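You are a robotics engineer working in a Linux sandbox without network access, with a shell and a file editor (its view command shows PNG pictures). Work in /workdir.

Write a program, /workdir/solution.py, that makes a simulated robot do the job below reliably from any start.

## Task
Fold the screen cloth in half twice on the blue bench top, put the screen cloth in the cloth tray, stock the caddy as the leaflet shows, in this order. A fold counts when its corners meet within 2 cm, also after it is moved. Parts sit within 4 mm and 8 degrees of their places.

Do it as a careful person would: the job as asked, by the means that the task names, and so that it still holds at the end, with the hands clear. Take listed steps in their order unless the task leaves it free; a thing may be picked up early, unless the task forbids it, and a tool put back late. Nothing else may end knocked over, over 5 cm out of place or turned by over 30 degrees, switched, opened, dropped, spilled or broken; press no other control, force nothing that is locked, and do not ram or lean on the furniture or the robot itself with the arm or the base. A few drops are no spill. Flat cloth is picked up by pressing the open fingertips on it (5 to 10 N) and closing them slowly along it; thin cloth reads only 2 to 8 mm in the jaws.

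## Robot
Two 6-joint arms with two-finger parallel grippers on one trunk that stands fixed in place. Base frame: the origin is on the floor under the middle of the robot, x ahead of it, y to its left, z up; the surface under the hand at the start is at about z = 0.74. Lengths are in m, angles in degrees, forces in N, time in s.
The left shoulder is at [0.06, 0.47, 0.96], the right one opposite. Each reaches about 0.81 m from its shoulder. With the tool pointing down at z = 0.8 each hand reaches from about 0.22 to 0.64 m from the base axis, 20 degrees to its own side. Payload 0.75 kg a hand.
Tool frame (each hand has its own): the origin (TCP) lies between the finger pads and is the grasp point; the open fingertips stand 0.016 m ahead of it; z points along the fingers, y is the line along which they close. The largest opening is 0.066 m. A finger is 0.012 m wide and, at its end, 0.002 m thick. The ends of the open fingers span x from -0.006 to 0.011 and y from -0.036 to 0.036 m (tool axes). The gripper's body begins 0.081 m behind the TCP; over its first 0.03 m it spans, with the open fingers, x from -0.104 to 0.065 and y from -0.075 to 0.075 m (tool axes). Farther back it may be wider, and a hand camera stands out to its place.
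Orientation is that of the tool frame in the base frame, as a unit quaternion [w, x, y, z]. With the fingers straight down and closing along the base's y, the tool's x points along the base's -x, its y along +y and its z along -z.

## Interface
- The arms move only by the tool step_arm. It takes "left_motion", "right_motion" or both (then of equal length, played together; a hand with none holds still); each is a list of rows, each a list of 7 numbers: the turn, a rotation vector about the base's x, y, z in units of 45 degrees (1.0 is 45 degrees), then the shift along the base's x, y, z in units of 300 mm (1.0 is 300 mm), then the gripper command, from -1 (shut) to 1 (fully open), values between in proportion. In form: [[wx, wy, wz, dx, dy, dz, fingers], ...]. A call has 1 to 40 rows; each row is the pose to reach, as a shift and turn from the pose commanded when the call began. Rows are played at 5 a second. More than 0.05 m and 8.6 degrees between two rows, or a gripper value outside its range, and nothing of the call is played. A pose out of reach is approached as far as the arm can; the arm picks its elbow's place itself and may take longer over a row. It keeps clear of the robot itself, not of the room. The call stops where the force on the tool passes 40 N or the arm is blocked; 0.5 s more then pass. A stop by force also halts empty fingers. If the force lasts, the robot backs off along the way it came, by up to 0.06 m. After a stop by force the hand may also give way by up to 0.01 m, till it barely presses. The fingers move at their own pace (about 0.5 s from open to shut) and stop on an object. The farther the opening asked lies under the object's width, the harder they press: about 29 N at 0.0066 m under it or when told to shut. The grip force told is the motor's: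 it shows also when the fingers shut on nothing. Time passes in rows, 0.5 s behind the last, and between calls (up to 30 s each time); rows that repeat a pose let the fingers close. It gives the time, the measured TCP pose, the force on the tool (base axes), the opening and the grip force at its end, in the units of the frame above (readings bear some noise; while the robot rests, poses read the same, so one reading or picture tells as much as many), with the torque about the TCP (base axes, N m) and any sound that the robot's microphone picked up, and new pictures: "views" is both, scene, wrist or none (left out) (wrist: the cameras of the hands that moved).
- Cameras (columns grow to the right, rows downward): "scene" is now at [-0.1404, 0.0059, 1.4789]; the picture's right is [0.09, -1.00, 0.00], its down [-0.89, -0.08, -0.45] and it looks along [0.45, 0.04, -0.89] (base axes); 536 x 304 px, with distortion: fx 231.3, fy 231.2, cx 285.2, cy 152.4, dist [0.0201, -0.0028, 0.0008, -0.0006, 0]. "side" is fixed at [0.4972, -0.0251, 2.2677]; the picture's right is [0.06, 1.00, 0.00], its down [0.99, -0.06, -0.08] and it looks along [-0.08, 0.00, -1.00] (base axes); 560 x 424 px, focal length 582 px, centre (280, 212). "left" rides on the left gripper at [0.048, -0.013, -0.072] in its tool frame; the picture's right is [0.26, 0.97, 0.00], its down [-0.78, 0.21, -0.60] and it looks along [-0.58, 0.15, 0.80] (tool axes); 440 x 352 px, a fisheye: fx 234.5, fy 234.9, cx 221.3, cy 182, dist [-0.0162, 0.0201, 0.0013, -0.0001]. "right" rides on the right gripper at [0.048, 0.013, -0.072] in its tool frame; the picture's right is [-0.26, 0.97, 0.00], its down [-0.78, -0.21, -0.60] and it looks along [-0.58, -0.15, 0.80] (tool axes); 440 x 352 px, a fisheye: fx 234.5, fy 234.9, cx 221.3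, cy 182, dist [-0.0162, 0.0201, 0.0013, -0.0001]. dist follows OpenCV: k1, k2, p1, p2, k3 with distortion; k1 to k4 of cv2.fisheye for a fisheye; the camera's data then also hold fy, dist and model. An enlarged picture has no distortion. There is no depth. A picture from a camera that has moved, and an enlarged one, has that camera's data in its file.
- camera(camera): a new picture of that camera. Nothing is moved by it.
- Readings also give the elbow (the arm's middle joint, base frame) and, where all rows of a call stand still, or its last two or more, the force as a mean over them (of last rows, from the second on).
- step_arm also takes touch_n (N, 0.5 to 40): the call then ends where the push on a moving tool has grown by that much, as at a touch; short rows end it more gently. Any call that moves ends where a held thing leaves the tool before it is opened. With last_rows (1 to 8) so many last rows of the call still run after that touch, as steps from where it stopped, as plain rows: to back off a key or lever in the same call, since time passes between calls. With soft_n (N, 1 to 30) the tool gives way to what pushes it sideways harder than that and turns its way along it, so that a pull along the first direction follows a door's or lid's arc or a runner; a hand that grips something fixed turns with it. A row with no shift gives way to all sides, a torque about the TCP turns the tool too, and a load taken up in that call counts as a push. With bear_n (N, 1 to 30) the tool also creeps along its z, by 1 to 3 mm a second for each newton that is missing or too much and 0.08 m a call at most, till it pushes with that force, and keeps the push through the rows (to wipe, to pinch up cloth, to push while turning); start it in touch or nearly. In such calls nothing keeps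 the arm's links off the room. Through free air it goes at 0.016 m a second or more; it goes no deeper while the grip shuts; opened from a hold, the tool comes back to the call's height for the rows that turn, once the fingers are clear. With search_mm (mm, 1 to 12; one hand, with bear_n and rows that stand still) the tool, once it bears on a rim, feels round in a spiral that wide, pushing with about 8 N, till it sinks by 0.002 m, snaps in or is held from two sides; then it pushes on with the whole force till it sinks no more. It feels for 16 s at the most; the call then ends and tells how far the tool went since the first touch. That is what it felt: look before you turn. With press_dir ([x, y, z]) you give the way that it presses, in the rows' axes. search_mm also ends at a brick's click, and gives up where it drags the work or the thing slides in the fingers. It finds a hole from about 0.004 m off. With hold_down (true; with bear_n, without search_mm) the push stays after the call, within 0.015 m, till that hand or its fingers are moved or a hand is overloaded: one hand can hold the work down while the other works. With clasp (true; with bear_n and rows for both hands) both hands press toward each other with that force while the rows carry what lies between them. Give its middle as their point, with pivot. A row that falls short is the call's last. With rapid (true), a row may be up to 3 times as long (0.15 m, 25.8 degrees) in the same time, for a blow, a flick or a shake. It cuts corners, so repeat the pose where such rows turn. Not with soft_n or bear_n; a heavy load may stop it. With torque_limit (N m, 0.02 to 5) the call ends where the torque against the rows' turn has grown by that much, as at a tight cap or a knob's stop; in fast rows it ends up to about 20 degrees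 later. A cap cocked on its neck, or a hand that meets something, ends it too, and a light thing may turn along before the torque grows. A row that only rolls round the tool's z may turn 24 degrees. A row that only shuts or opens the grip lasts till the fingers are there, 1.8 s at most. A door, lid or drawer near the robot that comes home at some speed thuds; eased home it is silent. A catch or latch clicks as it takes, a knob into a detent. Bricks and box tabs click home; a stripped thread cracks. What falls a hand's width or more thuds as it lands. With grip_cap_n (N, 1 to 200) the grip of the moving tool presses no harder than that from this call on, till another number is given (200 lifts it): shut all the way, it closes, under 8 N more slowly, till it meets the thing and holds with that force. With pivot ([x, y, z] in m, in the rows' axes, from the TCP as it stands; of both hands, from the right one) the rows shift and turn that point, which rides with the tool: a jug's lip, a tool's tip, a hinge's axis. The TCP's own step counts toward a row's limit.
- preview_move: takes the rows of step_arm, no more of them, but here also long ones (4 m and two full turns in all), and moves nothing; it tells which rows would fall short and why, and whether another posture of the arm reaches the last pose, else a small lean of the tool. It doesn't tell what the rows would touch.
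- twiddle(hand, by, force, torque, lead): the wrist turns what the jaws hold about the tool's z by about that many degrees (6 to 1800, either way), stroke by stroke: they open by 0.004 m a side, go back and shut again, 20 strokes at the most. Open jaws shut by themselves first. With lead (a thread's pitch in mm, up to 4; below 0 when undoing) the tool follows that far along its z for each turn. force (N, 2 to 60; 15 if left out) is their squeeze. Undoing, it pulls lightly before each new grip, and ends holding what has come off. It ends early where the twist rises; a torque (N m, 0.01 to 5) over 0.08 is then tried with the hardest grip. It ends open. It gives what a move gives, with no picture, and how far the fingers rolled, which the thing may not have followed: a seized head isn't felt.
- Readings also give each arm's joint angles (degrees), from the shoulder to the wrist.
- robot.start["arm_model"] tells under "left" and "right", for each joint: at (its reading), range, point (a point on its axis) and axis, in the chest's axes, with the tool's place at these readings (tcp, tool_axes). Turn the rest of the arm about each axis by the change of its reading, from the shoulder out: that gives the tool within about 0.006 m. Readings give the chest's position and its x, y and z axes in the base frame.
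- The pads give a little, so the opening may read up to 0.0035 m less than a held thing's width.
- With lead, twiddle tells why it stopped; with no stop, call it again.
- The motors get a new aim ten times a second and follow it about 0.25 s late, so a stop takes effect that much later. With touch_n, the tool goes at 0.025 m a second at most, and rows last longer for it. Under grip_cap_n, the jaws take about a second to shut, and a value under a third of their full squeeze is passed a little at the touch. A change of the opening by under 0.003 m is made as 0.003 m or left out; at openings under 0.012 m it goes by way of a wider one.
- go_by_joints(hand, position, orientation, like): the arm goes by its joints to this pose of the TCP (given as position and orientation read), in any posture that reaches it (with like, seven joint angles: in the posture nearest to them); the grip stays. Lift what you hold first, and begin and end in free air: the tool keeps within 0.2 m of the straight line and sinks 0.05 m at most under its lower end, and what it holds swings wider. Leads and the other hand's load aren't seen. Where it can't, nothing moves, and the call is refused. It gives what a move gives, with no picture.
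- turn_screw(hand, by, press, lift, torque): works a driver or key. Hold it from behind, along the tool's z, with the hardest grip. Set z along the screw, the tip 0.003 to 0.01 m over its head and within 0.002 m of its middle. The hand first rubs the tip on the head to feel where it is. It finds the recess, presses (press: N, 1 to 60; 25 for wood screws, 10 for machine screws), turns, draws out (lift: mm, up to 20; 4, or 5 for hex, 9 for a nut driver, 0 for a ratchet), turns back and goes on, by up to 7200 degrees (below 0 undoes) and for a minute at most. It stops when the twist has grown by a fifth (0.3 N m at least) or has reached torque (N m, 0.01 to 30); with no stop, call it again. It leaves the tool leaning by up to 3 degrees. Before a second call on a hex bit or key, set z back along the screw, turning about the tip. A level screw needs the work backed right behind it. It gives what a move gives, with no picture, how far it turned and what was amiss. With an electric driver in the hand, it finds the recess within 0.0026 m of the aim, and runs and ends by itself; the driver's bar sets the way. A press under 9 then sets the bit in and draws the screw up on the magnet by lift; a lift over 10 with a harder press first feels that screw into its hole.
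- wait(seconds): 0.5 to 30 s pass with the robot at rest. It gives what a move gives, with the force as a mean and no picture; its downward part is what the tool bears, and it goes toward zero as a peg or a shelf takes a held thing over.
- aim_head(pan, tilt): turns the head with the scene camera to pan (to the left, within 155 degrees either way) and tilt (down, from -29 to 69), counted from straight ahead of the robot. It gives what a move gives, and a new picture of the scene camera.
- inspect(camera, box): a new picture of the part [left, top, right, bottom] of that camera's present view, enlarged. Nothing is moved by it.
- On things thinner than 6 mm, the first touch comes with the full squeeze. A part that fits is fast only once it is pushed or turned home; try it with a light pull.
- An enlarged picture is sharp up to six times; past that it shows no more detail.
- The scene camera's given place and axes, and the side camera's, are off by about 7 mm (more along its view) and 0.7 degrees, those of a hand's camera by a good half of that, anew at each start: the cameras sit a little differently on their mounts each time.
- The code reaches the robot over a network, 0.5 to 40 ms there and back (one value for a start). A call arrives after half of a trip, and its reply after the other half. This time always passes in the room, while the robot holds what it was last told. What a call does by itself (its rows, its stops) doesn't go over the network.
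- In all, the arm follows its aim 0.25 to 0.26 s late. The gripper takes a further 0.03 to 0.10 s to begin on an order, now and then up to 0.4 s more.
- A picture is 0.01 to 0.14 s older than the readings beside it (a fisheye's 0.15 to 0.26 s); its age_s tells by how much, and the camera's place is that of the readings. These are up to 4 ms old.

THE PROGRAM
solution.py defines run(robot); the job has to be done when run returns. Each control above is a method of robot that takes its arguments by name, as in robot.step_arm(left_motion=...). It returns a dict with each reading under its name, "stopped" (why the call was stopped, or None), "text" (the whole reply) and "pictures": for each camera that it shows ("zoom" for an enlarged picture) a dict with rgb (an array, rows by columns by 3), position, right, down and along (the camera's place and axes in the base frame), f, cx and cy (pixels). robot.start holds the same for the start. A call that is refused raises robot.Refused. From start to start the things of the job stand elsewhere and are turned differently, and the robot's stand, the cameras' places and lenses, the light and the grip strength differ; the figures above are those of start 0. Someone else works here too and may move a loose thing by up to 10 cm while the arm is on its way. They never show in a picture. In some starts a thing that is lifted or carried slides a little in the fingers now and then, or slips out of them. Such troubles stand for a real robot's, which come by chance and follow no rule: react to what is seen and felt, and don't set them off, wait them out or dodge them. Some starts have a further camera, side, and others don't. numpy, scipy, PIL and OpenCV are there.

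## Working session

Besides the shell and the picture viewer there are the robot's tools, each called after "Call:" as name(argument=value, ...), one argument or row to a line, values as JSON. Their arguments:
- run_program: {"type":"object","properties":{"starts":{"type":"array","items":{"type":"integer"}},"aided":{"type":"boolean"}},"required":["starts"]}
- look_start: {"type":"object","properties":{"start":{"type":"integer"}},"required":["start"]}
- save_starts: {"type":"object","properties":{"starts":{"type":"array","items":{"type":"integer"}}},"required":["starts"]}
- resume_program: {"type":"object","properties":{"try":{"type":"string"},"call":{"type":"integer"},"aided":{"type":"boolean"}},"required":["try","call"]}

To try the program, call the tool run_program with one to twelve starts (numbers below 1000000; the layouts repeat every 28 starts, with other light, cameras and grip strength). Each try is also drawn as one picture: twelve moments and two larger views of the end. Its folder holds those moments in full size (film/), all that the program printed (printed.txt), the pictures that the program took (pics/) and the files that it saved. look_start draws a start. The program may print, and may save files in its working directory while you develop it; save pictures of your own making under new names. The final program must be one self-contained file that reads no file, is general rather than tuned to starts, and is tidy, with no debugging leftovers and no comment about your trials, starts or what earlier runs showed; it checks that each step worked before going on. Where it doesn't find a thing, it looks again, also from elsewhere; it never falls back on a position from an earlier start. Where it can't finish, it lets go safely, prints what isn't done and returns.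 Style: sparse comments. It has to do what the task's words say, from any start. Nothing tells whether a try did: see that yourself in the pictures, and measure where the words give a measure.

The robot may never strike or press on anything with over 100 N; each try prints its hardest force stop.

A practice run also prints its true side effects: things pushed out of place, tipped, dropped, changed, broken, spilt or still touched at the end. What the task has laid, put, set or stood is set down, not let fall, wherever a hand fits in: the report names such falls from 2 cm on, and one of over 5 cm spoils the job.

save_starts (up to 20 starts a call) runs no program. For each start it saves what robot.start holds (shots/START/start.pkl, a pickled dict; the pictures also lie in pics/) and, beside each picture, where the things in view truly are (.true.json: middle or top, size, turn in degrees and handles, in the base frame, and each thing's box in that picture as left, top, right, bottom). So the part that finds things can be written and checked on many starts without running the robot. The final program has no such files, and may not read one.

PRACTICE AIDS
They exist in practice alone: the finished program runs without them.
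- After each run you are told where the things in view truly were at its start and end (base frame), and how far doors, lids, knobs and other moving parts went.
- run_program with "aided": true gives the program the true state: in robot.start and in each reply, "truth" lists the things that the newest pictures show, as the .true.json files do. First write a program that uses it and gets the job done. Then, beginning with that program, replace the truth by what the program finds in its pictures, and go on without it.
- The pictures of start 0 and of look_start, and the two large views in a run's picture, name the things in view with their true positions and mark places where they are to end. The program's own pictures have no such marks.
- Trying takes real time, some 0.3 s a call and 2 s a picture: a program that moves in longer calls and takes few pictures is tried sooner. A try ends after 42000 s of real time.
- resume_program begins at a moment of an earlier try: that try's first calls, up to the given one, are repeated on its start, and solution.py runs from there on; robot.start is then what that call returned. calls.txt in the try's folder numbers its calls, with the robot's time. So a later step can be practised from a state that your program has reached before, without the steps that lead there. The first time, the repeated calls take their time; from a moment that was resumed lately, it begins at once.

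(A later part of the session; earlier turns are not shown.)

View /workdir/v/a.png

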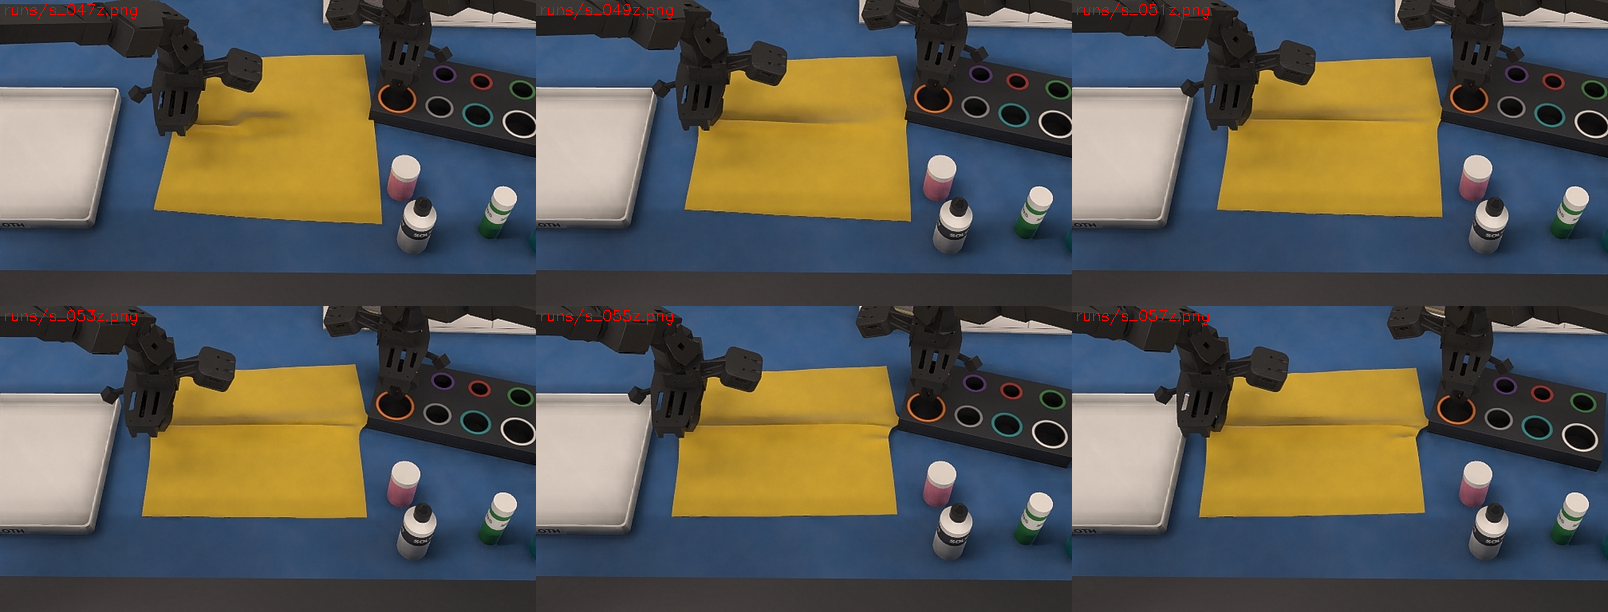

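```bash
cd /workdir; wc -l src/*.py exp/h1.py exp/dbg.py; cat src/a_base.py src/b_rig.py
```

```text
  170 src/a_base.py
  284 src/b_rig.py
   53 src/c_room.py
  120 src/c_see.py
  250 src/c_things.py
  172 src/d_bench.py
  217 src/e_parts.py
  440 src/f_cloth.py
   51 src/g_run.py
   70 exp/h1.py
   23 exp/dbg.py
 1850 total
"""Fold the screen cloth twice, lay it in its tray and stock the cleaning caddy."""
import cv2
import numpy as np
from scipy.ndimage import gaussian_filter1d
from scipy.optimize import least_squares
from scipy.spatial import cKDTree
from scipy.spatial.transform import Rotation

HANDS = ("left", "right")
BENCH = 0.74
CLOTH_Z = BENCH + 0.001
CLOTH_SIDE = 0.30
TIP = 0.016
PAD_X = 0.003
FULL_GAP = 0.066
STIFFNESS = 1300
UP = np.array([0.0, 0.0, 1.0])


class Failed(Exception):
    pass


def norm(v):
    return np.linalg.norm(v, axis=-1)


def unit(v):
    v = np.asarray(v, float)
    return v / (norm(v)[..., None] + 1e-12)


def left_of(v):
    return np.stack([-v[..., 1], v[..., 0]], -1)


def cross2(a, b):
    return a[..., 0] * b[..., 1] - a[..., 1] * b[..., 0]


def bearing(v):
    return np.degrees(np.arctan2(v[..., 1], v[..., 0]))


def toward(degrees):
    return np.stack([np.cos(np.radians(degrees)), np.sin(np.radians(degrees))], -1)


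def wrap(degrees):
    return (degrees + 180) % 360 - 180


def at(xy, z):
    xy = np.asarray(xy, float)[..., :2]
    return np.concatenate([xy, np.broadcast_to(z, xy.shape[:-1])[..., None]], -1)


def turn(v):
    return cv2.Rodrigues(np.asarray(v, float))[0]


def turn_of(R):
    return Rotation.from_matrix(R).as_rotvec()


def axes(pose):
    """A pose is x, y, z, heading of the tool's -x, tilt of the fingers toward it, roll."""
    h, t, r = np.radians(pose[3:6])
    return turn([0, 0, h]) @ turn([0, -t, 0]) @ turn([r, 0, 0]) @ np.diag([-1.0, 1.0, -1.0])


def pose_of(p, R):
    h, t, r = Rotation.from_matrix(R @ np.diag([-1.0, 1.0, -1.0])).as_euler("ZYX", degrees=True)
    return np.array([*p, h, -t, r])


def raised(pose, by):
    return np.asarray(pose, float) + [0, 0, by, 0, 0, 0]


def rigid_fit(a, b):
    """Angle in degrees and shift that lay the plane points a on b."""
    a0, b0 = a - a.mean(0), b - b.mean(0)
    angle = np.degrees(np.arctan2(cross2(a0, b0).sum(), (a0 * b0).sum()))
    return angle, b.mean(0) - spun(a.mean(0), angle)


def spun(xy, degrees):
    xy, way = np.asarray(xy), toward(degrees)
    return xy[..., :1] * way + xy[..., 1:] * left_of(way)


class View:
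    """A picture with its lens; p and R are the camera's calibrated place and axes."""

    def __init__(self, picture, owner):
        self.owner = owner
        self.rgb = np.asarray(picture["rgb"], np.float32)
        self.f = np.array([picture["f"], picture.get("fy", picture["f"])])
        self.centre = np.array([picture["cx"], picture["cy"]])
        self.lens, self.dist = picture.get("model"), picture.get("dist")
        R = Rotation.from_matrix(np.array([picture[k] for k in ("right", "down", "along")]).T).as_matrix()
        self.given = self.p, self.R = np.array(picture["position"], float), R
        self.size = np.array(self.rgb.shape[1::-1])
        self.likeness = {}

    def bend(self, d):
        x, y, z = d[..., 0], d[..., 1], d[..., 2]
        if self.lens == "fisheye":
            r = np.hypot(x, y) + 1e-12
            t = np.arctan2(r, z)
            return d[..., :2] * (t * np.polyval([*self.dist[::-1], 1], t * t) / r)[..., None]
        z = np.maximum(z, 1e-3)
        a, b = x / z, y / z
        if self.dist is None:
            return np.stack([a, b], -1)
        k1, k2, p1, p2, k3 = self.dist
        r2 = np.minimum(a * a + b * b, 4)
        m = 1 + r2 * (k1 + r2 * (k2 + r2 * k3))
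        return np.stack([a * m + 2 * p1 * a * b + p2 * (r2 + 2 * a * a),
                         b * m + 2 * p2 * a * b + p1 * (r2 + 2 * b * b)], -1)

    def pixel(self, points):
        return self.centre + self.f * self.bend((np.asarray(points) - self.p) @ self.R)

    def rays(self, pixels):
        want = (np.asarray(pixels, float) - self.centre) / self.f
        guess = want.copy()
        for _ in range(8):
            if self.lens == "fisheye":
                t = norm(guess)[..., None] + 1e-12
                d = np.concatenate([guess / t * np.sin(t), np.cos(t)], -1)
            else:
                d = at(guess, 1.0)
            guess += want - self.bend(d)
        return unit(d)

    def ground(self, pixels, z):
        return meet_level(self.p, self.R, self.rays(pixels), z)

    def shows(self, pixels, margin=2):
        return ((pixels >= margin) & (pixels < self.size - 1 - margin)).all(-1)


def meet_level(p, R, rays, z):
    d = rays @ R.T
    return p[:2] + d[..., :2] * ((z - p[2]) / np.minimum(d[..., 2], -1e-3))[..., None]


def sample(image, pixels, outside=0.0):
    flat = np.asarray(pixels, np.float32).reshape(-1, 2)
    n = len(flat)
    grid = np.concatenate([flat, np.zeros((1024 - n % 1024, 2), np.float32)]).reshape(-1, 1024, 2)
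    out = cv2.remap(image, grid, None, cv2.INTER_LINEAR, borderValue=(outside,) * 4)
    return out.reshape((-1,) + image.shape[2:])[:n].reshape(pixels.shape[:-1] + image.shape[2:])


def blur(image, sigma):
    return cv2.GaussianBlur(np.asarray(image, np.float32), (0, 0), sigma)


def disc(radius):
    return cv2.getStructuringElement(cv2.MORPH_ELLIPSE, (2 * radius + 1,) * 2)


def grown(mask, radius):
    change = cv2.dilate if radius > 0 else cv2.erode
    return change(mask.astype(np.uint8), disc(abs(radius))) > 0


class Arm:
    JOINTS = [0, 1, 3, 4, 5, 6]
    REACH = 0.592
    SAG = np.radians([0, -3.0, -1.27, -2.0, -0.95, 0])
    STICK = np.radians([[0.18, 0.33, 0.21, 0.16, 0.23, 0.21], [0, 1.82, 0.84, 0, 0, 0]])

    def __init__(self, start, hand):
        model, chest = start["arm_model"][hand], np.array(start["chest position"])
        self.home = np.radians(model["at"])[self.JOINTS]
        self.range = np.radians(model["range"])[self.JOINTS] + [0.025, -0.025]
        self.points = np.array(model["point"])[self.JOINTS] + chest
        self.dirs = unit(np.array(model["axis"])[self.JOINTS])
        self.tcp = np.array(model["tcp"]) + chest
        self.tool = Rotation.from_matrix(np.array(model["tool_axes"]).T).as_matrix()
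        self.shoulder = self.points[1].copy()
        self.hand_length = norm(self.tcp - self.points[4])
        self.aim, self.doubt = None, 0.0
        self.order = float(np.clip(start[hand + "_finger_gap"], 0, FULL_GAP))

    def chain(self, q):
        R, t, points, dirs = np.eye(3), np.zeros(3), [], []
        for point, axis, angle in zip(self.points, self.dirs, q - self.home):
            points.append(R @ point + t)
            dirs.append(R @ axis)
            Q = turn(dirs[-1] * angle)
            R, t = Q @ R, Q @ (t - points[-1]) + points[-1]
        return R @ self.tcp + t, R @ self.tool, np.array(points), np.array(dirs)

    def forward(self, q):
        return self.chain(q)[:2]

    def inverse(self, p, R, q, reach=REACH + 0.012):
        wrist = p - R[:, 2] * self.hand_length - self.points[1]
        p = p - unit(wrist) * max(0.0, norm(wrist) - reach)
        for _ in range(40):
            here, now, points, dirs = self.chain(q)
            miss = np.r_[p - here, turn_of(R @ now.T)]
            if np.abs(miss).max() < 2e-5:
                break
            J = np.c_[np.cross(dirs, here - points), dirs].T
            step = np.linalg.solve(J.T @ J + 1e-6 * np.eye(6), J.T @ miss)
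            q = q + step / max(1.0, np.abs(step).max() / 0.3)
        return q

    def band(self, q):
        """A joint rests while its aim leads it by its sag, give or take its friction; both grow with the lever."""
        tcp, _, points, dirs = self.chain(q)
        lever = (np.cross(UP, np.array([tcp, points[4], points[4], tcp, tcp, tcp]) - points) * dirs).sum(1)
        return self.SAG * lever, self.STICK[0] + self.STICK[1] * np.abs(lever)

    def aimed(self, q):
        return self.inverse(*self.aim, q)

    def guess_aim(self, q, sagged):
        self.aim, self.doubt = self.forward(q + sagged * self.band(q)[0]), 4.0

    def learn_aim(self, q, expected):
        """Corrects the reckoned aim by how far the joints are from where they should have come to rest."""
        limit = np.radians(0.4 + self.doubt)
        gain = self.doubt / (self.doubt + 1)
        self.aim = self.forward(self.aimed(q) + gain * np.clip(q - expected, -limit, limit))
        self.doubt = gain + 0.03

    def stretch(self, pose):
        return norm(pose[:3] - axes(pose)[:, 2] * self.hand_length - self.shoulder)

    def outward(self, xy):
        return bearing(np.asarray(xy)[..., :2] - self.shoulder[:2])

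    def unwound(self, pose):
        """The same pose, its heading counted the way that the wrist can roll to it."""
        pose = np.array(pose, float)
        out = self.outward(pose)
        pose[3] = out + wrap(pose[3] - out)
        return pose


class Calibration:
    """Errors of the scene camera, the joints and the hand cameras, fitted to all that was seen."""
    SPAN = {"scene": slice(0, 6), "left": slice(6, 21), "right": slice(21, 36)}
    HAND_SPREAD = np.r_[[0.005] * 3, np.radians([0.4] * 3 + [1.5, 1, 1, 3, 3, 2]), [0.008] * 3]
    SPREAD = np.r_[[0.009] * 3, np.radians([0.7] * 3), HAND_SPREAD, HAND_SPREAD]

    def __init__(self, arms):
        self.arms, self.x, self.terms = arms, np.zeros(36), []

    def joint_error(self, hand, x=None):
        x = (self.x if x is None else x)[self.SPAN[hand]]
        arm = self.arms[hand]
        return x[6:12], x[12:] + arm.tcp - arm.forward(arm.home + x[6:12])[0]

    def carried(self, hand, q, p, R, x=None):
        """Where something truly is that the readings at joints q put at p, R."""
        offset, shift = self.joint_error(hand, x)
        (a, A), (b, B) = self.arms[hand].forward(q), self.arms[hand].forward(q + offset)
        return B @ A.T @ (p - a) + b + shift, B @ A.T @ R

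    def mounted(self, view, x):
        (p, R), error = view.given, x[self.SPAN[view.owner]]
        return p + R @ error[:3], R @ turn(error[3:6])

    def camera(self, view, x):
        p, R = self.mounted(view, x)
        return (p, R) if view.owner == "scene" else self.carried(view.owner, view.q, p, R, x)

    def place(self, view):
        view.p, view.R = self.camera(view, self.x)
        if view.owner != "scene":
            view.tool = self.carried(view.owner, view.q, *view.read_tool)
        return view

    def add_tips(self, view, tips, pixels):
        p, R = view.read_tool
        points, rays = p + tips @ R.T, view.rays(pixels)

        def miss(x):
            c, C = self.mounted(view, x)
            return np.cross(unit((points - c) @ C), rays)[:, :2].ravel() / 0.004
        self.terms.append(((view.owner,), miss))

    def add_shared(self, view, pixels, scene, scene_pixels, z, spread, across=None):
        """Points on a level that both views show; with across, only that direction is known."""
        rays, scene_rays = view.rays(pixels), scene.rays(scene_pixels)

        def miss(x):
            d = meet_level(*self.camera(view, x), rays, z) - meet_level(*self.camera(scene, x), scene_rays, z)
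            return (d.ravel() if across is None else (d * across).sum(1)) / spread
        self.terms.append(((view.owner, "scene"), miss))

    def solve(self, rounds=4):
        for _ in range(rounds):
            H, g = np.eye(36), self.x / self.SPREAD
            for owners, miss in self.terms:
                r = miss(self.x)
                J = np.zeros((len(r), 36))
                for i in np.concatenate([np.arange(36)[self.SPAN[o]] for o in owners]):
                    x = self.x.copy()
                    x[i] += 1e-3 * self.SPREAD[i]
                    J[:, i] = (miss(x) - r) / 1e-3
                w = 1 / (1 + (r / 1.5) ** 2)
                H, g = H + J.T @ (J * w[:, None]), g + J.T @ (r * w)
            self.x = self.x - np.linalg.solve(H, g) * self.SPREAD
        for hand, arm in self.arms.items():
            arm.shoulder = arm.points[1] + self.joint_error(hand)[1]


class Rig:
    """The robot in calibrated poses, with the sag and friction of its joints made up for."""

    def __init__(self, robot):
        self.robot, self.reading = robot, dict(robot.start)
        self.arms = {hand: Arm(robot.start, hand) for hand in HANDS}
        self.calibration = Calibration(self.arms)
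        self.whole, self.head = View(robot.start["pictures"]["scene"], "scene"), None
        for hand, arm in self.arms.items():
            arm.guess_aim(self.joints(hand), 0.8)

    def take(self, reply):
        self.reading.update(reply)
        return reply

    def read_tool(self, hand):
        w, x, y, z = self.reading[hand + "_orientation"]
        return np.array(self.reading[hand + "_position"]), Rotation.from_quat([x, y, z, w]).as_matrix()

    def joints(self, hand):
        rough = np.radians(self.reading[hand + "_joint angles"])[Arm.JOINTS]
        return self.arms[hand].inverse(*self.read_tool(hand), rough)

    def pose(self, hand):
        true = self.calibration.carried(hand, self.joints(hand), *self.read_tool(hand))
        return self.arms[hand].unwound(pose_of(*true))

    def gap(self, hand):
        return self.reading[hand + "_finger_gap"]

    def aim_head(self, pan, tilt):
        if self.head != (pan, tilt):
            self.head = pan, tilt
            self.whole = View(self.take(self.robot.aim_head(pan=pan, tilt=tilt))["pictures"]["scene"], "scene")

    def scene(self):
        self.whole = View(self.robot.camera(camera="scene")["pictures"]["scene"], "scene")
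        return self.calibration.place(self.whole)

    def zoom(self, points):
        """An enlarged scene picture that holds these points."""
        pixels = self.calibration.place(self.whole).pixel(np.reshape(points, (-1, 3)))
        size = self.whole.size
        half = size / 2 * np.clip(((np.ptp(pixels, axis=0) + 6) / size).max(), 1 / 6, 1)
        middle = np.clip((pixels.min(0) + pixels.max(0)) / 2, half, size - half)
        box = [int(v) for v in np.r_[middle - half, middle + half]]
        return self.calibration.place(View(self.robot.inspect(camera="scene", box=box)["pictures"]["zoom"], "scene"))

    def wrist(self, hand, box=None):
        if box is None:
            view = View(self.robot.camera(camera=hand)["pictures"][hand], hand)
        else:
            view = View(self.robot.inspect(camera=hand, box=[int(v) for v in box])["pictures"]["zoom"], hand)
        view.q, view.read_tool, view.gap = self.joints(hand), self.read_tool(hand), self.gap(hand)
        return self.calibration.place(view)

    def send(self, steps, **options):
        """Plays rows of turn (radians), shift and opening, keeping track of the aims; False if they were cut short."""
        motions = {hand + "_motion": np.c_[rows[:, :3] / (np.pi / 4), rows[:, 3:6] / 0.3,
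                                           np.clip(2 * rows[:, 6] / FULL_GAP - 1, -1, 1)].tolist() for hand, rows in steps.items()}
        reply = self.take(self.robot.step_arm(**motions, **options))
        short = "approached as far as" in reply["text"]
        for hand, arm in self.arms.items():
            if hand in steps:
                last = steps[hand][-1]
                arm.aim, arm.order = (arm.aim[0] + last[3:6], turn(last[:3]) @ arm.aim[1]), last[6]
            if reply["stopped"] or short and hand in steps:
                arm.guess_aim(self.joints(hand), 0 if reply["stopped"] else 1)
        return not (reply["stopped"] or short)

    def move(self, paths, gaps=None, pace=0.03, rest=1, **options):
        """Leads each hand through its poses, all in step; False if the way was cut short."""
        paths = {h: np.array([self.pose(h)] + [self.arms[h].unwound(p) for p in np.reshape(path, (-1, 6))])
                 for h, path in paths.items()}
        spans = np.max([[norm(np.diff(p[:, :3], axis=0)), norm(np.diff(p[:, 3:], axis=0)) * 0.005] for p in paths.values()], axis=0)
        counts = (np.maximum(spans[0] / pace, spans[1] / 0.0275)).astype(int) + 1
        marks = np.concatenate([k + np.linspace(0, 1, n + 1)[1:] for k, n in enumerate(counts)])
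        ease = [0.45, 0.13] if spans[:, -1].max() / counts[-1] > 0.009 else []
        marks = np.r_[marks[:-1], marks[-1] - np.array(ease + [0] * (rest + 1)) / counts[-1]]
        for hand, gap in (gaps or {}).items():
            self.arms[hand].order = gap
        for part in np.array_split(marks, (len(marks) + 39) // 40):
            steps, expected = {}, {}
            for hand, path in paths.items():
                poses = np.array([np.interp(part, np.arange(len(path)), column) for column in path.T]).T
                steps[hand], expected[hand] = self.rows(hand, poses)
            if not self.send(steps, **options):
                return False
        for hand, q in expected.items():
            self.arms[hand].learn_aim(self.joints(hand), q)
        return True

    def rows(self, hand, poses):
        """Rows that bring the hand to these poses, and the joint angles that they should end in."""
        arm, q, rows = self.arms[hand], self.joints(hand), []
        offset, shift = self.calibration.joint_error(hand)
        sag, friction = arm.band(q)
        lead, expected, step = arm.aimed(q) - q - sag, q, np.zeros(6)
        for pose in poses:
            q_next = np.clip(arm.inverse(pose[:3] - shift, axes(pose), q + offset, Arm.REACH + 0.003) - offset, *arm.range.T)
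            sag, friction = arm.band(q_next)
            lead, q = np.clip(lead + 30 * (q_next - q), -friction, friction), q_next
            expected = np.clip(expected, q + lead - friction, q + lead + friction)
            p, R = arm.forward(q + sag + lead)
            change = np.r_[turn_of(R @ arm.aim[1].T @ turn(step[:3]).T), p - arm.aim[0] - step[3:]]
            change /= max(1.0, norm(change[:3]) / np.radians(8.4), norm(change[3:]) / 0.049)
            step = np.r_[turn_of(turn(change[:3]) @ turn(step[:3])), step[3:] + change[3:]]
            rows.append([*step, arm.order])
        return np.array(rows), expected

    def push(self, steps, **options):
        """Plain rows of turn (degrees), shift and opening, which keep whatever the hand bears on."""
        return self.send({hand: np.reshape(rows, (-1, 7)) * np.r_[[np.pi / 180] * 3, [1] * 4] for hand, rows in steps.items()}, **options)

    def press(self, goals, force):
        """Lowers hands that are on their way down till they bear on what lies under them; True if all do.

        The push comes from the shoulder alone, so that the fingers do not creep.
        """
        free = {hand: np.clip(self.reading[hand + "_force"][2], 2, 7) for hand in goals}
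        for _ in range(12):
            steps = {}
            for hand, goal in goals.items():
                pose, load = self.pose(hand), self.reading[hand + "_force"][2] - free[hand]
                if load < force - 1.5:
                    fall, lever = np.clip(pose[2] - goal[2], 0, 0.006) * (load < 2), pose[:3] - self.arms[hand].shoulder
                    swing = np.cross(UP, lever) / (lever[:2] @ lever[:2]) * min((force - load) / STIFFNESS * 0.8, 0.006 - fall)
                    level = np.clip(np.degrees(turn_of(axes(goal) @ axes(pose).T)) * [0.5, 0.5, 0], -0.5, 0.5)
                    steps[hand] = [*level + np.degrees(swing), *np.cross(swing, lever) - fall * UP, self.arms[hand].order]
            if not steps or not self.push(steps):
                return not steps
        return False

    def grip(self, gaps, rows=1, rest=0, **options):
        steps = {hand: np.r_[np.linspace(self.arms[hand].order, gap, rows + 1)[1:], [gap] * rest] for hand, gap in gaps.items()}
        return self.send({hand: np.c_[np.zeros((len(step), 6)), step] for hand, step in steps.items()}, **options)
```

```bash
cd /workdir; cat src/f_cloth.py
```

```text
HALF = CLOTH_SIDE / 2
EASY_REACH = 0.582
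SPAN = CLOTH_SIDE - 0.036
LAYING = np.array([[0.112, 0.175], [0.106, 0.150], [0.08, 0.125], [-0.005, 0.068], [-0.045, 0.036], [-0.06, 0.03]])
INSET = 0.022
TRAY_FLOOR = 0.004
U, V = np.eye(2)


def tip_of(pose):
    return pose[:3] + axes(pose) @ [PAD_X, 0, TIP]


def incline(pose):
    return np.degrees(np.arccos(-axes(pose)[2, 2]))


def fingers_at(arm, xy, z, heading, tilt=0.0, lean=0.0, level=0.0):
    """The pose with the fingertips at a point, z over the bench; lean tips the wrist leftward.

    For more reach it is tilted by up to level degrees more, then inclined toward the shoulder.
    """
    inward = -toward(arm.outward(xy))
    way = -np.sign(inward @ toward(heading))
    for more in np.arange(0, 60, 1.5):
        R = axes([0, 0, 0, heading, tilt + way * min(more, level), 0])
        R = turn(at(left_of(inward) * np.radians(max(0, more - level)), 0)) @ turn(at(toward(heading) * -np.radians(lean), 0)) @ R
        tcp = at(xy, BENCH + z + 0.005 * abs(R[2, 0])) - R @ [PAD_X, 0, TIP]
        if norm(tcp - R[:, 2] * arm.hand_length - arm.shoulder) < EASY_REACH:
            break
    return pose_of(tcp, R)


def hanging(rig, frame, t, z, span=SPAN):
    """Both hands at the ends of the cloth's middle line, which runs along u."""
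    return {hand: fingers_at(rig.arms[hand], frame.xy(side * span / 2, t), z, frame.angle + 90 + 90 * side,
                             level=45 if z < 0.04 and frame.angle > 45 else 18 * (side > 0)) for hand, side in zip(HANDS, (1, -1))}


def closed_corner(rig, frame, s, t, z):
    return fingers_at(rig.arms["right"], frame.xy(s, t), z, frame.angle, lean=-26)


def open_corner(rig, frame, s, t, z, lean=0.0):
    return fingers_at(rig.arms["left"], frame.xy(s, t), z, frame.angle - 90, 22, lean, 18)


def across(rig, frame, s, t, z, lean=0.0):
    return fingers_at(rig.arms["left"], frame.xy(s, t), z, frame.angle + 90, 0, -lean, 35)


def overhead(rig, frame, s, t, z):
    """The left hand over a point, with its camera on one of the packet's open sides."""
    arm, xy = rig.arms["left"], frame.xy(s, t)
    return fingers_at(arm, xy, z, min(frame.angle - np.array([90, 180]), key=lambda heading: abs(wrap(heading - arm.outward(xy)))))


def together(rig, stations, gaps=None, **options):
    return rig.move({hand: [station[hand] for station in stations] for hand in stations[0]}, gaps, **options)


def drawn_back(frame):
    """How far the strip is drawn toward the robot before it is turned over."""
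    return np.clip(frame.xy(-0.132, -0.06)[0] - 0.245, 0, 0.09)


def strip_work(rig, frame):
    """The hands' poses in making a strip and folding it: hand, opening, the incline that does no harm, poses."""
    lays, back = [hanging(rig, frame, t, z) for t, z in LAYING[[1, -1]]], drawn_back(frame)
    return (("left", 0.04, 30, [lay["left"] for lay in lays]), ("right", 0.01, 36, [lay["right"] for lay in lays]),
            ("right", 0.02, 36, [closed_corner(rig, frame, s, -0.06, z) for s, z in ((-0.132, 0.014), (0.05 - back, 0.06), (0.11 - back, 0.02))]),
            ("left", 0.044, 26, [open_corner(rig, frame, s, 0.045, 0) for s in (-0.133, 0.12 - back)]),
            ("left", 0.04, 10, [across(rig, frame, s - back, t, 0) for s, t in ((0.15, 0.06), (0.02, 0.01))]))


def strip_points(frame, open_edge=0.075):
    return at(frame.xy(*block([-HALF, -0.08, 0], [HALF, open_edge, 0], 0.02)[:, :2].T), CLOTH_Z)


def strip_merit(rig, frame, solids, edge):
    """The least clearance of cloth and hands, less a toll for long reaches."""
    outline = strip_points(frame)
    room = [clearance(outline, solids) + 0.012, outline[:, 0].min() - edge + 0.015]
    if min(room) < 0.005:
        return min(room) - 1
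    toll, work = 0.3 * max(0, -clearance(strip_points(frame, LAYING[1, 0]), solids)), strip_work(rig, frame)
    for hand, gap, harmless, poses in work:
        room.append(clearance(swept(hand, poses, gap), solids))
        toll += max(0, max(map(incline, poses)) - harmless) ** 2 * 3e-5 + max(0, max(map(rig.arms[hand].stretch, poses)) - EASY_REACH)
    return min(*room, 0.02) - toll - 4e-5 * work[0][3][-1][5] ** 2


def plan_strip(rig, near, solids, edge):
    def merit(place):
        return strip_merit(rig, Frame(place[:2], place[2]), solids, edge)
    places = block([0.4, near[1] - 0.06, 0], [0.49, near[1] + 0.09, 0], 0.03)
    found = [max((place + [0, 0, angle] for place in places), key=merit) for angle in (0, 15)]
    for step in (0.015, 0.008, 0.004):
        changes = block([-1] * 3, [1] * 3, 1) * [step, step, 400 * step]
        found = [max(place + changes, key=merit) for place in found]
    best = max(found, key=merit)
    return Frame(best[:2], best[2]), merit(best)


def middle_line(corners):
    """The line to fold along, u pointing to the left, and its length."""
    left, right = corners[:2].mean(0), corners[2:].mean(0)
    return Frame((left + right) / 2 - 0.001 * left_of(unit(left - right)), bearing(left - right)), norm(left - right)


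def slide_caddy(rig, bench, needed, pin):
    """Takes the caddy by the web between two holes and draws it off the needed points, while the left hand pins the cloth."""
    def room(shift):
        caddy = caddy_at(bench.caddy + [*shift, 0])
        return min([clearance(needed, [caddy])] + [caddy.distance(foot) - part.radius + 0.01 for part, foot in bench.parts.items()])
    arm, shift = rig.arms["right"], max(0.025 * toward(np.arange(0, 360, 15)), key=room)
    web = min(bench.caddy[:2] + spun([[-0.088, -0.002], [0.087, -0.002]], bench.caddy[2]), key=lambda xy: norm(needed[:, :2] - xy).min())
    heading = min(bench.caddy[2] + np.array([0, 180]), key=lambda heading: abs(wrap(heading - arm.outward(web))))
    start, end = (fingers_at(arm, xy, CADDY_TOP - BENCH - 0.011, heading) for xy in (web, web + shift))
    go(rig, {"left": raised(pin, 0.12)}, {"left": 0.04})
    touch_down(rig, {"left": pin}, 0.04, 14)
    travel(rig, start, TRAVEL, {"right": 0.06})
    if rig.move({"right": [raised(start, 0.025), start]}, pace=0.01):
        rig.grip({"right": 0.0}, rows=3, rest=2, grip_cap_n=GRIP)
        note("web", rig.gap("right") * 1000, shift * 1000)
        rig.move({"right": [raised(start, 0.012), raised(end, 0.012)]}, pace=0.004)
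        note("slid", (rig.pose("right") - end)[:3] * 1000, rig.reading["right_force"], rig.reading["left_force"])
        note("look", "right")
        rig.move({"right": raised(end, -0.001)}, pace=0.004)
    release(rig, 0.055)
    park(rig, "left")
    bench.survey()


def make_room(rig, bench, corners):
    """Plans where the strip will lie; None if things stood in the way and had to be set aside."""
    line, length = middle_line(corners)
    pinch = swept("right", [hanging(rig, line, 0, z, length - 0.036)["right"] for z in (0, 0.03, 0.06)], 0.04)
    spread = at(line.xy(*block([-HALF, -HALF, 0], [HALF, HALF, 0], 0.005)[:, :2].T), CLOTH_Z)
    if clearance(np.vstack([pinch, spread]), [caddy_at(bench.caddy)]) < 0.003:
        return slide_caddy(rig, bench, np.vstack([pinch, spread]), hanging(rig, line, 0, 0.001, length - 0.08)["left"])
    blocking = [part for part, foot in bench.parts.items() if clearance(pinch, part.solids(foot)) < 0.009]
    backdrop = [Backdrop(rig.whole)]
    frame, merit = plan_strip(rig, line.origin, bench.solids(blocking) + backdrop, bench.edge)
    if merit < 0.004:
        frame, merit = plan_strip(rig, line.origin, bench.solids(PARTS) + backdrop, bench.edge)
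    needed = np.vstack([pinch, strip_points(frame)] + [swept(hand, poses, gap) for hand, gap, _, poses in strip_work(rig, frame)])
    blocking = [part for part, foot in bench.parts.items() if clearance(needed, part.solids(foot)) < 0.004 or part in blocking]
    note("plan", frame.origin * 1000, frame.angle, merit * 1000, [part.name for part in blocking])
    for part in blocking:
        Errand(bench, part).persist(Errand.set_aside, np.vstack([needed, spread]))
    return None if blocking else frame


def rim_in(view, frame, ground=blue):
    points, normals = rim_on_bench(view, *cloth_rim(view, ground))
    return frame.local(points), spun(normals, -frame.angle)


def edge_near(rim, place, out, width=0.025):
    """How far the rim that faces the way out lies beyond a place; None if it is not seen."""
    points, normals = rim
    beyond, aside = (points - place) @ out, cross2(points - place, np.array(out))
    good = (normals @ out > 0.75) & (np.abs(aside) < width) & (np.abs(beyond) < 0.05)
    return np.median(beyond[good]) if good.sum() > 5 else None


def corner_near(rim, place, along):
    """The open corner near a place, at the end of the cloth that faces the way along; None if it is not seen."""
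    corner = np.array(place, float)
    for _ in range(2):
        end, side = edge_near(rim, corner - 0.022 * V, along, 0.018), edge_near(rim, corner - 0.025 * along, V, 0.02)
        corner += (end or 0) * along + (side or 0) * V
    return None if end is None or side is None else corner


def touch_down(rig, poses, gap, force):
    go(rig, {hand: [raised(pose, 0.028), raised(pose, 0.008)] for hand, pose in poses.items()}, dict.fromkeys(poses, gap), pace=0.008)
    return rig.press(poses, force)


def pinch_line(rig, line, length, gap=0.04, force=8, slack=0.01):
    """Pinches the cloth near both ends of a line and lifts it a little; gives the span to carry it by."""
    poses, empty = hanging(rig, line, 0, 0.001, length - 0.036), HANDS
    for _ in range(4):
        touch_down(rig, {hand: poses[hand] for hand in empty}, gap, force)
        note("down", *[line.local(tip_of(rig.pose(hand))) * 1000 - [side * (length - 0.036) * 500, 0] for hand, side in zip(HANDS, (1, -1))])
        for hand in empty:
            for rows in (6, 2, 1):
                if rig.gap(hand) > gap / 2:
                    rig.press({hand: poses[hand]}, force - 1)
                if rig.grip({hand: 0.0}, rows=rows, rest=2, grip_cap_n=20):
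                    break
        note("pinch", [rig.gap(hand) for hand in HANDS], *[line.local(tip_of(rig.pose(hand))) * 1000 - [side * (length - 0.036) * 500, 0] for hand, side in zip(HANDS, (1, -1))], poses["right"][4], (tip_of(rig.pose("right"))[2] - BENCH) * 1000)
        if min(map(rig.gap, HANDS)) > 0.001:
            span = norm(tip_of(rig.pose("left")) - tip_of(rig.pose("right"))) - slack
            together(rig, [hanging(rig, line, 0, z, span + less) for z, less in ((0.005, 0.4 * slack), (0.012, 0), (0.025, 0))], pace=0.008)
            if min(map(rig.gap, HANDS)) > 0.001:
                return span
            together(rig, [hanging(rig, line, 0, 0.005, span + slack)], pace=0.008)
        empty = [hand for hand in HANDS if rig.gap(hand) <= 0.001]
        go(rig, {hand: raised(poses[hand], 0.02) for hand in empty}, dict.fromkeys(empty, gap), pace=0.008, grip_cap_n=200)
    raise Failed("the cloth could not be pinched")


def take_cloth(rig, bench):
    """Gets hold of the spread cloth by its middle line; gives that line, the span and the place for the strip."""
    for _ in range(5):
        scene = see_cloth(rig)
        frame = make_room(rig, bench, corners_in(rig, scene))
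        if frame is None:
            park(rig, "right")
            continue
        line, length = middle_line(corners_in(rig, scene))
        together(rig, [hanging(rig, line, 0, 0.16, CLOTH_SIDE)], dict.fromkeys(HANDS, 0.04), rest=2)
        if not has_moved(rig, scene, rig.zoom(around(line.origin, 0.25))):
            for hand in HANDS:
                match_rim(rig, rig.wrist(hand), scene)
            line, length = middle_line(corners_in(rig, scene))
            together(rig, [hanging(rig, line, 0, z, length - 0.036) for z in (0.12, 0.035)], pace=0.02)
            if not has_moved(rig, scene, rig.zoom(around(line.origin, 0.25))):
                return line, pinch_line(rig, line, length), frame
        park(rig, *HANDS)
        bench.see_tray()
        bench.survey()
        park(rig, "right")
    raise Failed("the cloth does not stay in its place")


def lay_strip(rig, line, span, frame):
    """Lets the cloth hang in half, turns it and lays it down; the right hand keeps its hold."""
    top, over = LAYING[0, 1], Frame(frame.xy(0, LAYING[0, 0]), frame.angle)
    together(rig, [hanging(rig, line, 0, z, span) for z in (0.045, 0.1, top)], pace=0.015)
    together(rig, [hanging(rig, between(line, over, k), 0, top, span) for k in np.linspace(0.125, 1, 8)], pace=0.02, rest=6)
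    note("hang", over)
    stations = [hanging(rig, frame, t, z, span) for t, z in LAYING[1:]]
    t, z = LAYING[-1]
    stations[-1]["right"] = closed_corner(rig, frame, -span / 2, t, z)
    together(rig, stations, pace=0.012)
    note("laid", [rig.gap(hand) for hand in HANDS])
    rig.grip({"left": 0.03}, rows=2, rest=1, grip_cap_n=200)
    rig.move({"left": raised(rig.pose("left"), 0.04), "right": closed_corner(rig, frame, -span / 2 - 0.004, t - 0.004, 0.013)}, pace=0.008)
    go(rig, {"left": [hanging(rig, frame, 0.12, 0.15, 0.2)["left"], open_corner(rig, frame, -0.07, 0.17, 0.16)]})


def close_by(rig, way, gap, shift, roll=0.0, lead=0.0, force=20):
    """Closes the left hand while it moves along way, so that its rear finger pushes the cloth's edge."""
    steps = []
    for part in np.r_[np.linspace(0.1, 1, 10), 1, 1]:
        tip = at(-left_of(way), 0) * roll * part
        steps.append([*tip, *(at(way * (shift * part + lead * min(1, 3 * part)), 0) + np.cross(np.radians(tip), TIP * UP)), gap * (1 - part)])
    if not rig.push({"left": steps}, grip_cap_n=force):
        rig.grip({"left": 0.0}, rest=2)


def straddle(rig, frame, posture, edge, t, out, gap, lean, force, outside=0.005):
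    """Sets the left hand down with one finger on the cloth and the other just beyond its end, which faces out along u."""
    s = edge + out * (outside - gap / 2)
    for _ in range(3):
        touch_down(rig, {"left": posture(rig, frame, s, t, 0.002, out * lean)}, gap, force)
        rig.grip({"left": gap}, rest=1)
        pose = rig.pose("left")
        finger = max((frame.local(pose[:3] + axes(pose) @ [0.008, side * rig.gap("left") / 2, TIP]) for side in (-1, 1)), key=lambda at_: out * at_[0])
        beyond = edge_near(rim_in(rig.wrist("left"), frame), finger, out * U, 0.02)
        note("land", (finger - [edge, t]) * 1000, beyond and beyond * 1000, (tip_of(pose)[2] - BENCH) * 1000, pose[5])
        if beyond is None or abs(beyond + outside) < 0.0055:
            break
        s += out * (beyond + outside)
        rig.move({"left": raised(pose, 0.025)}, pace=0.012)


def take_open_corner(rig, frame, corner, gap=0.044):
    """Pinches both layers at the strip's near end, with the left hand; gives that corner."""
    for _ in range(3):
        go(rig, {"left": open_corner(rig, frame, corner[0] + 0.015, corner[1] - 0.005, 0.05)}, {"left": gap}, rest=2, grip_cap_n=200)
        seen = corner_near(rim_in(rig.wrist("left"), frame), corner, -U)
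        corner = corner if seen is None else seen
        note("near", corner * 1000)
        note("save", "strip", None, frame, corner)
        straddle(rig, frame, open_corner, corner[0], corner[1] - INSET, -1, gap, 2.5, 9, 0.007)
        close_by(rig, frame.u, gap, gap / 2, lead=0.004)
        note("closed", rig.gap("left") * 1000)
        for _ in range(2):
            if rig.gap("left") > 0.0075:
                rig.grip({"left": rig.gap("left") + 0.006}, rest=1)
                rig.grip({"left": 0.0}, rest=2, grip_cap_n=200)
                note("again", rig.gap("left") * 1000)
        if rig.gap("left") > 0.0015:
            return corner
    raise Failed("the strip's end could not be pinched")


def fold_strip(rig, frame):
    """Takes the strip's near end by both corners and lays it on the far end; gives the packet's open corner."""
    rim = rim_in(rig.zoom(around(frame.origin, 0.2)), frame)
    near, far = (corner_near(rim, [way * HALF, 0.07], way * U) for way in (-1, 1))
    note("cloth", frame, "f1", near, far, [edge_near(rim, [s, -0.075], -V, 0.03) for s in (-0.05, 0.11)])
    if near is None or far is None:
        raise Failed("the folded strip is not to be seen")
    held, back = frame.local(tip_of(rig.pose("right"))), drawn_back(frame)
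    near = take_open_corner(rig, frame, near)
    t, ahead = near[1] - INSET, frame.local(tip_of(rig.pose("left")))[0] - held[0]

    def both(s, z, ahead, aside=0.0):
        return {"left": open_corner(rig, frame, s + ahead, t + aside, z), "right": closed_corner(rig, frame, s, held[1] + 0.004 + aside, z)}
    together(rig, [both(held[0] + 0.005, 0.03, ahead), both(held[0] - back + 0.02, 0.06, ahead + 0.004)], pace=0.01, rest=2)
    note("look", "left")
    note("cloth", frame, "take", rig.gap("left") * 1000, back * 1000)
    far[0] -= max(0, back - 0.012)
    aside = far[1] - near[1]
    together(rig, [both(far[0] - s, z, ahead, aside * share) for s, z, share in ((0.22, 0.08, 0.3), (0.16, 0.088, 0.6), (0.115, 0.072, 0.9))],
             pace=0.012, rest=2)
    seen = corner_near(rim_in(rig.wrist("left"), frame), far, U)
    note("cloth", frame, "far", far, seen)
    far = far if seen is None else seen
    aside = far[1] - near[1] - 0.003
    end = far[0] - 0.0535 + 0.4 * aside
    together(rig, [both(end - s, z, 0.012, aside) for s, z in ((0.045, 0.062), (0.015, 0.034), (0, 0.015))], pace=0.012)
    rig.move({"left": both(end, 0.012, 0.015, aside)["left"]}, pace=0.004)
    for s, z, more, pace in ((0.008, 0.012, 0.022, 0.004), (0.03, 0.012, 0.02, 0.006), (0.034, 0.055, 0.02, 0.015)):
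        together(rig, [both(end + s, z, more, aside)], {"left": 0.03, "right": 0.024}, pace=pace, grip_cap_n=200)
    go(rig, {"right": [closed_corner(rig, frame, end - 0.02, held[1] - 0.03, 0.13), PARK["right"]]})
    return far


def flatten(rig, frame, floor, corner, sweep=0.0):
    """Presses down a corner that curls up, after a low sweep toward it."""
    def finger(back, height):
        return overhead(rig, frame, *(corner - 0.004 - back * np.array([1, 0.4])), floor + height)
    go(rig, {"left": finger(sweep, 0.05)}, {"left": 0.0})
    go(rig, {"left": [finger(sweep, 0.028), finger(0.9 * sweep, 0.014), finger(0, 0.011)]}, pace=0.006)
    rig.press({"left": finger(0, 0.005)}, 4)
    go(rig, {"left": raised(rig.pose("left"), 0.04)}, pace=0.012)
    note("cloth", frame, "tap")


def trailing(packet, goal, share):
    """The packet's frame on its way to the goal, drawn crease first, so that its open end follows without skidding."""
    ahead, aside = goal.local(packet.xy(0.074)) - [0.074, 0]
    points = np.array([packet.xy(0.074), packet.xy(0.074 - max(0.06, 0.85 * aside)), goal.xy(0.074 + min(ahead, 0.18)), goal.xy(0.074)])
    while len(points) > 2:
        points = points[:-1] + share * np.diff(points, axis=0)
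    way = points[0] - points[1]
    return Frame(points[0] - share * way - 0.074 * unit(way), bearing(way))


def lay_in_tray(rig, bench, frame, corner):
    """Takes the packet by its last crease and draws it into the tray; gives its frame there."""
    gap, t = 0.04, corner[1] - 0.065
    go(rig, {"left": across(rig, frame, corner[0] - 0.138, t, 0.06)}, {"left": gap}, rest=2)
    crease = corner[0] - 0.146 - (edge_near(rim_in(rig.wrist("left"), frame), [corner[0] - 0.146, t], -U, 0.02) or 0)
    note("crease", (crease - corner[0]) * 1000)
    straddle(rig, frame, across, crease, t, -1, gap, 5, 5, 0.009)
    note("cloth", frame, "land")
    close_by(rig, frame.u, gap, 0.02, 1, 0.006, 10)
    packet, goal = Frame(frame.xy(*corner - 0.074), frame.angle), Frame(bench.tray.xy(0, 0.022), bench.tray.angle - 90)
    hold = packet.local(tip_of(rig.pose("left")))
    note("cloth", frame, "hold", hold, rig.gap("left") * 1000)
    frames = [trailing(packet, goal, share) for share in np.linspace(0, 1, 21)]
    gone = np.cumsum(norm(np.diff([f.xy(*hold) for f in frames], axis=0)))
    heights = np.minimum(np.interp(gone, [0, 0.015, 0.04, 0.1, 0.2], [0.008, 0.025, 0.037, 0.046, 0.052]),
                         np.interp(gone[-1] - gone, [0, 0.04, 0.08], [0.021, 0.043, 0.052]))
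    poses = [across(rig, f, hold[0] + 0.4 * max(0, z - 0.02), hold[1], z, min(38, 12 + 1200 * way)) for f, way, z in zip(frames[1:], gone, heights)]
    rig.move({"left": poses[:9]}, pace=0.012)
    note("cloth", frames[9], "mid", rig.gap("left") * 1000)
    rig.move({"left": poses[9:]}, pace=0.012)
    note("cloth", goal, "down", rig.gap("left") * 1000)
    rig.grip({"left": 0.02}, rows=2, rest=1, grip_cap_n=200)
    go(rig, {"left": [across(rig, goal, hold[0] - s, hold[1], z, 38) for s, z in ((0.022, 0.028), (0.035, 0.07))]}, {"left": 0.036}, pace=0.008)
    return goal


def layer_corners(view, frame, z, corner, step=0.00025):
    """How far the whole cloth reaches near a corner, and its top layer, which ends at the first sharp line."""
    places = corner + np.stack(np.meshgrid(*[np.arange(-0.05, 0.03, step)] * 2), -1)
    rgb = sample(view.rgb, view.pixel(at(frame.xy(places[..., 0], places[..., 1]), BENCH + z)))
    light, cloth, sharp = np.log(rgb[..., :2].sum(-1) + 20), grown(grown(yellow(blur(rgb, 2)), -2), 2), 0
    for angle in range(0, 180, 12):
        a, b = np.moveaxis(spun(np.stack(np.meshgrid(*[np.arange(-14, 15)] * 2), -1), angle), -1, 0)
        kernel = a * np.exp(-a * a / 3.5 - b * b / 72)
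        sharp = np.maximum(sharp, np.abs(cv2.filter2D(light - blur(light, 5), -1, 2 * kernel / np.abs(kernel).sum())))
    if cloth.mean() < 0.03:
        return None
    top = places[grown(largest(grown(cloth & (sharp < max(0.025, 3 * np.median(sharp[cloth]))), -5)), 5)]
    cloth = places[cloth]
    return cloth[cloth.sum(1) > cloth.sum(1).max() - 0.014].max(0) - 0.001, top[top.sum(1).argmax()] + 0.0025


def see_corners(rig, frame, floor, corner):
    """The packet's open corner and that of its top layer, seen from outside."""
    for _ in range(3):
        s, t = frame.local(frame.xy(*corner + 0.028) + 0.048 * toward(overhead(rig, frame, *corner, 0)[3]))
        go(rig, {"left": overhead(rig, frame, s, t, floor + 0.062)}, {"left": FULL_GAP}, rest=2)
        view = rig.wrist("left")
        pixels = view.pixel(at(frame.xy(*around(corner - 0.01, 0.04)[:, :2].T), BENCH + floor + 0.014)).clip(0, view.size - 1)
        found = layer_corners(rig.wrist("left", np.r_[pixels.min(0), pixels.max(0)]), frame, floor + 0.014, corner)
        if found is not None and np.abs(found[0] - corner).max() < 0.022:
            return found
        corner = corner - 0.03 if found is None else found[0]
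    raise Failed("the folded cloth's corner is not to be seen")


def draw_top(rig, frame, floor, corner, top):
    """Pinches the top layer alone at its corner and lays that on the others."""
    def fingers(s, t, z):
        return {"left": across(rig, frame, s, t - 0.022, floor + z, 2)}
    gap = 0.038
    s, t = top[0] + 0.004 - gap / 2, top[1]
    go(rig, fingers(s, t, 0.05), {"left": gap})
    touch_down(rig, fingers(s, t, 0.004), gap, 3)
    close_by(rig, -frame.u, gap, 0.018)
    rig.move(fingers(frame.local(tip_of(rig.pose("left")))[0], t, 0.022), pace=0.005)
    note("cloth", frame, "pinched", rig.gap("left") * 1000)
    s, t = corner[0] - 0.034, corner[1] + 0.001
    together(rig, [fingers(s, t, 0.02), fingers(s, t, 0.011)], pace=0.005)
    rig.move(fingers(s + 0.012, t, 0.012), {"left": 0.024}, pace=0.003, grip_cap_n=200)
    together(rig, [fingers(s + 0.022, t, 0.013), fingers(s + 0.022, t, 0.05)], pace=0.006)


def even_up(rig, frame, floor, corner, overhang=None):
    """Lays the top layer's corner flat on the others; gives the open corner, its overhang, and whether the layers meet.

    The third layer may overhang the lower two and hide them; where that is not given, corner tells where they end.
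    """
    rim, top = see_corners(rig, frame, floor, corner)
    note("cloth", frame, "first", rim, top - rim)
    for last in (False, False, True):
        flatten(rig, frame, floor, top)
        rim, top = see_corners(rig, frame, floor, rim)
        if overhang is None:
            overhang = np.clip(rim[0] - corner[0], 0, 0.014)
        goal = rim - [0.7 * overhang, 0.003]
        note("cloth", frame, "seen", rim, top - rim, overhang * 1000, norm(top - goal) * 1000)
        if norm(top - goal) < 0.011 or last:
            return rim, overhang, norm(top - goal) < 0.016
        draw_top(rig, frame, floor, goal, top)
        rim, top = see_corners(rig, frame, floor, rim)
        note("cloth", frame, "drawn", rim, top - rim)
```

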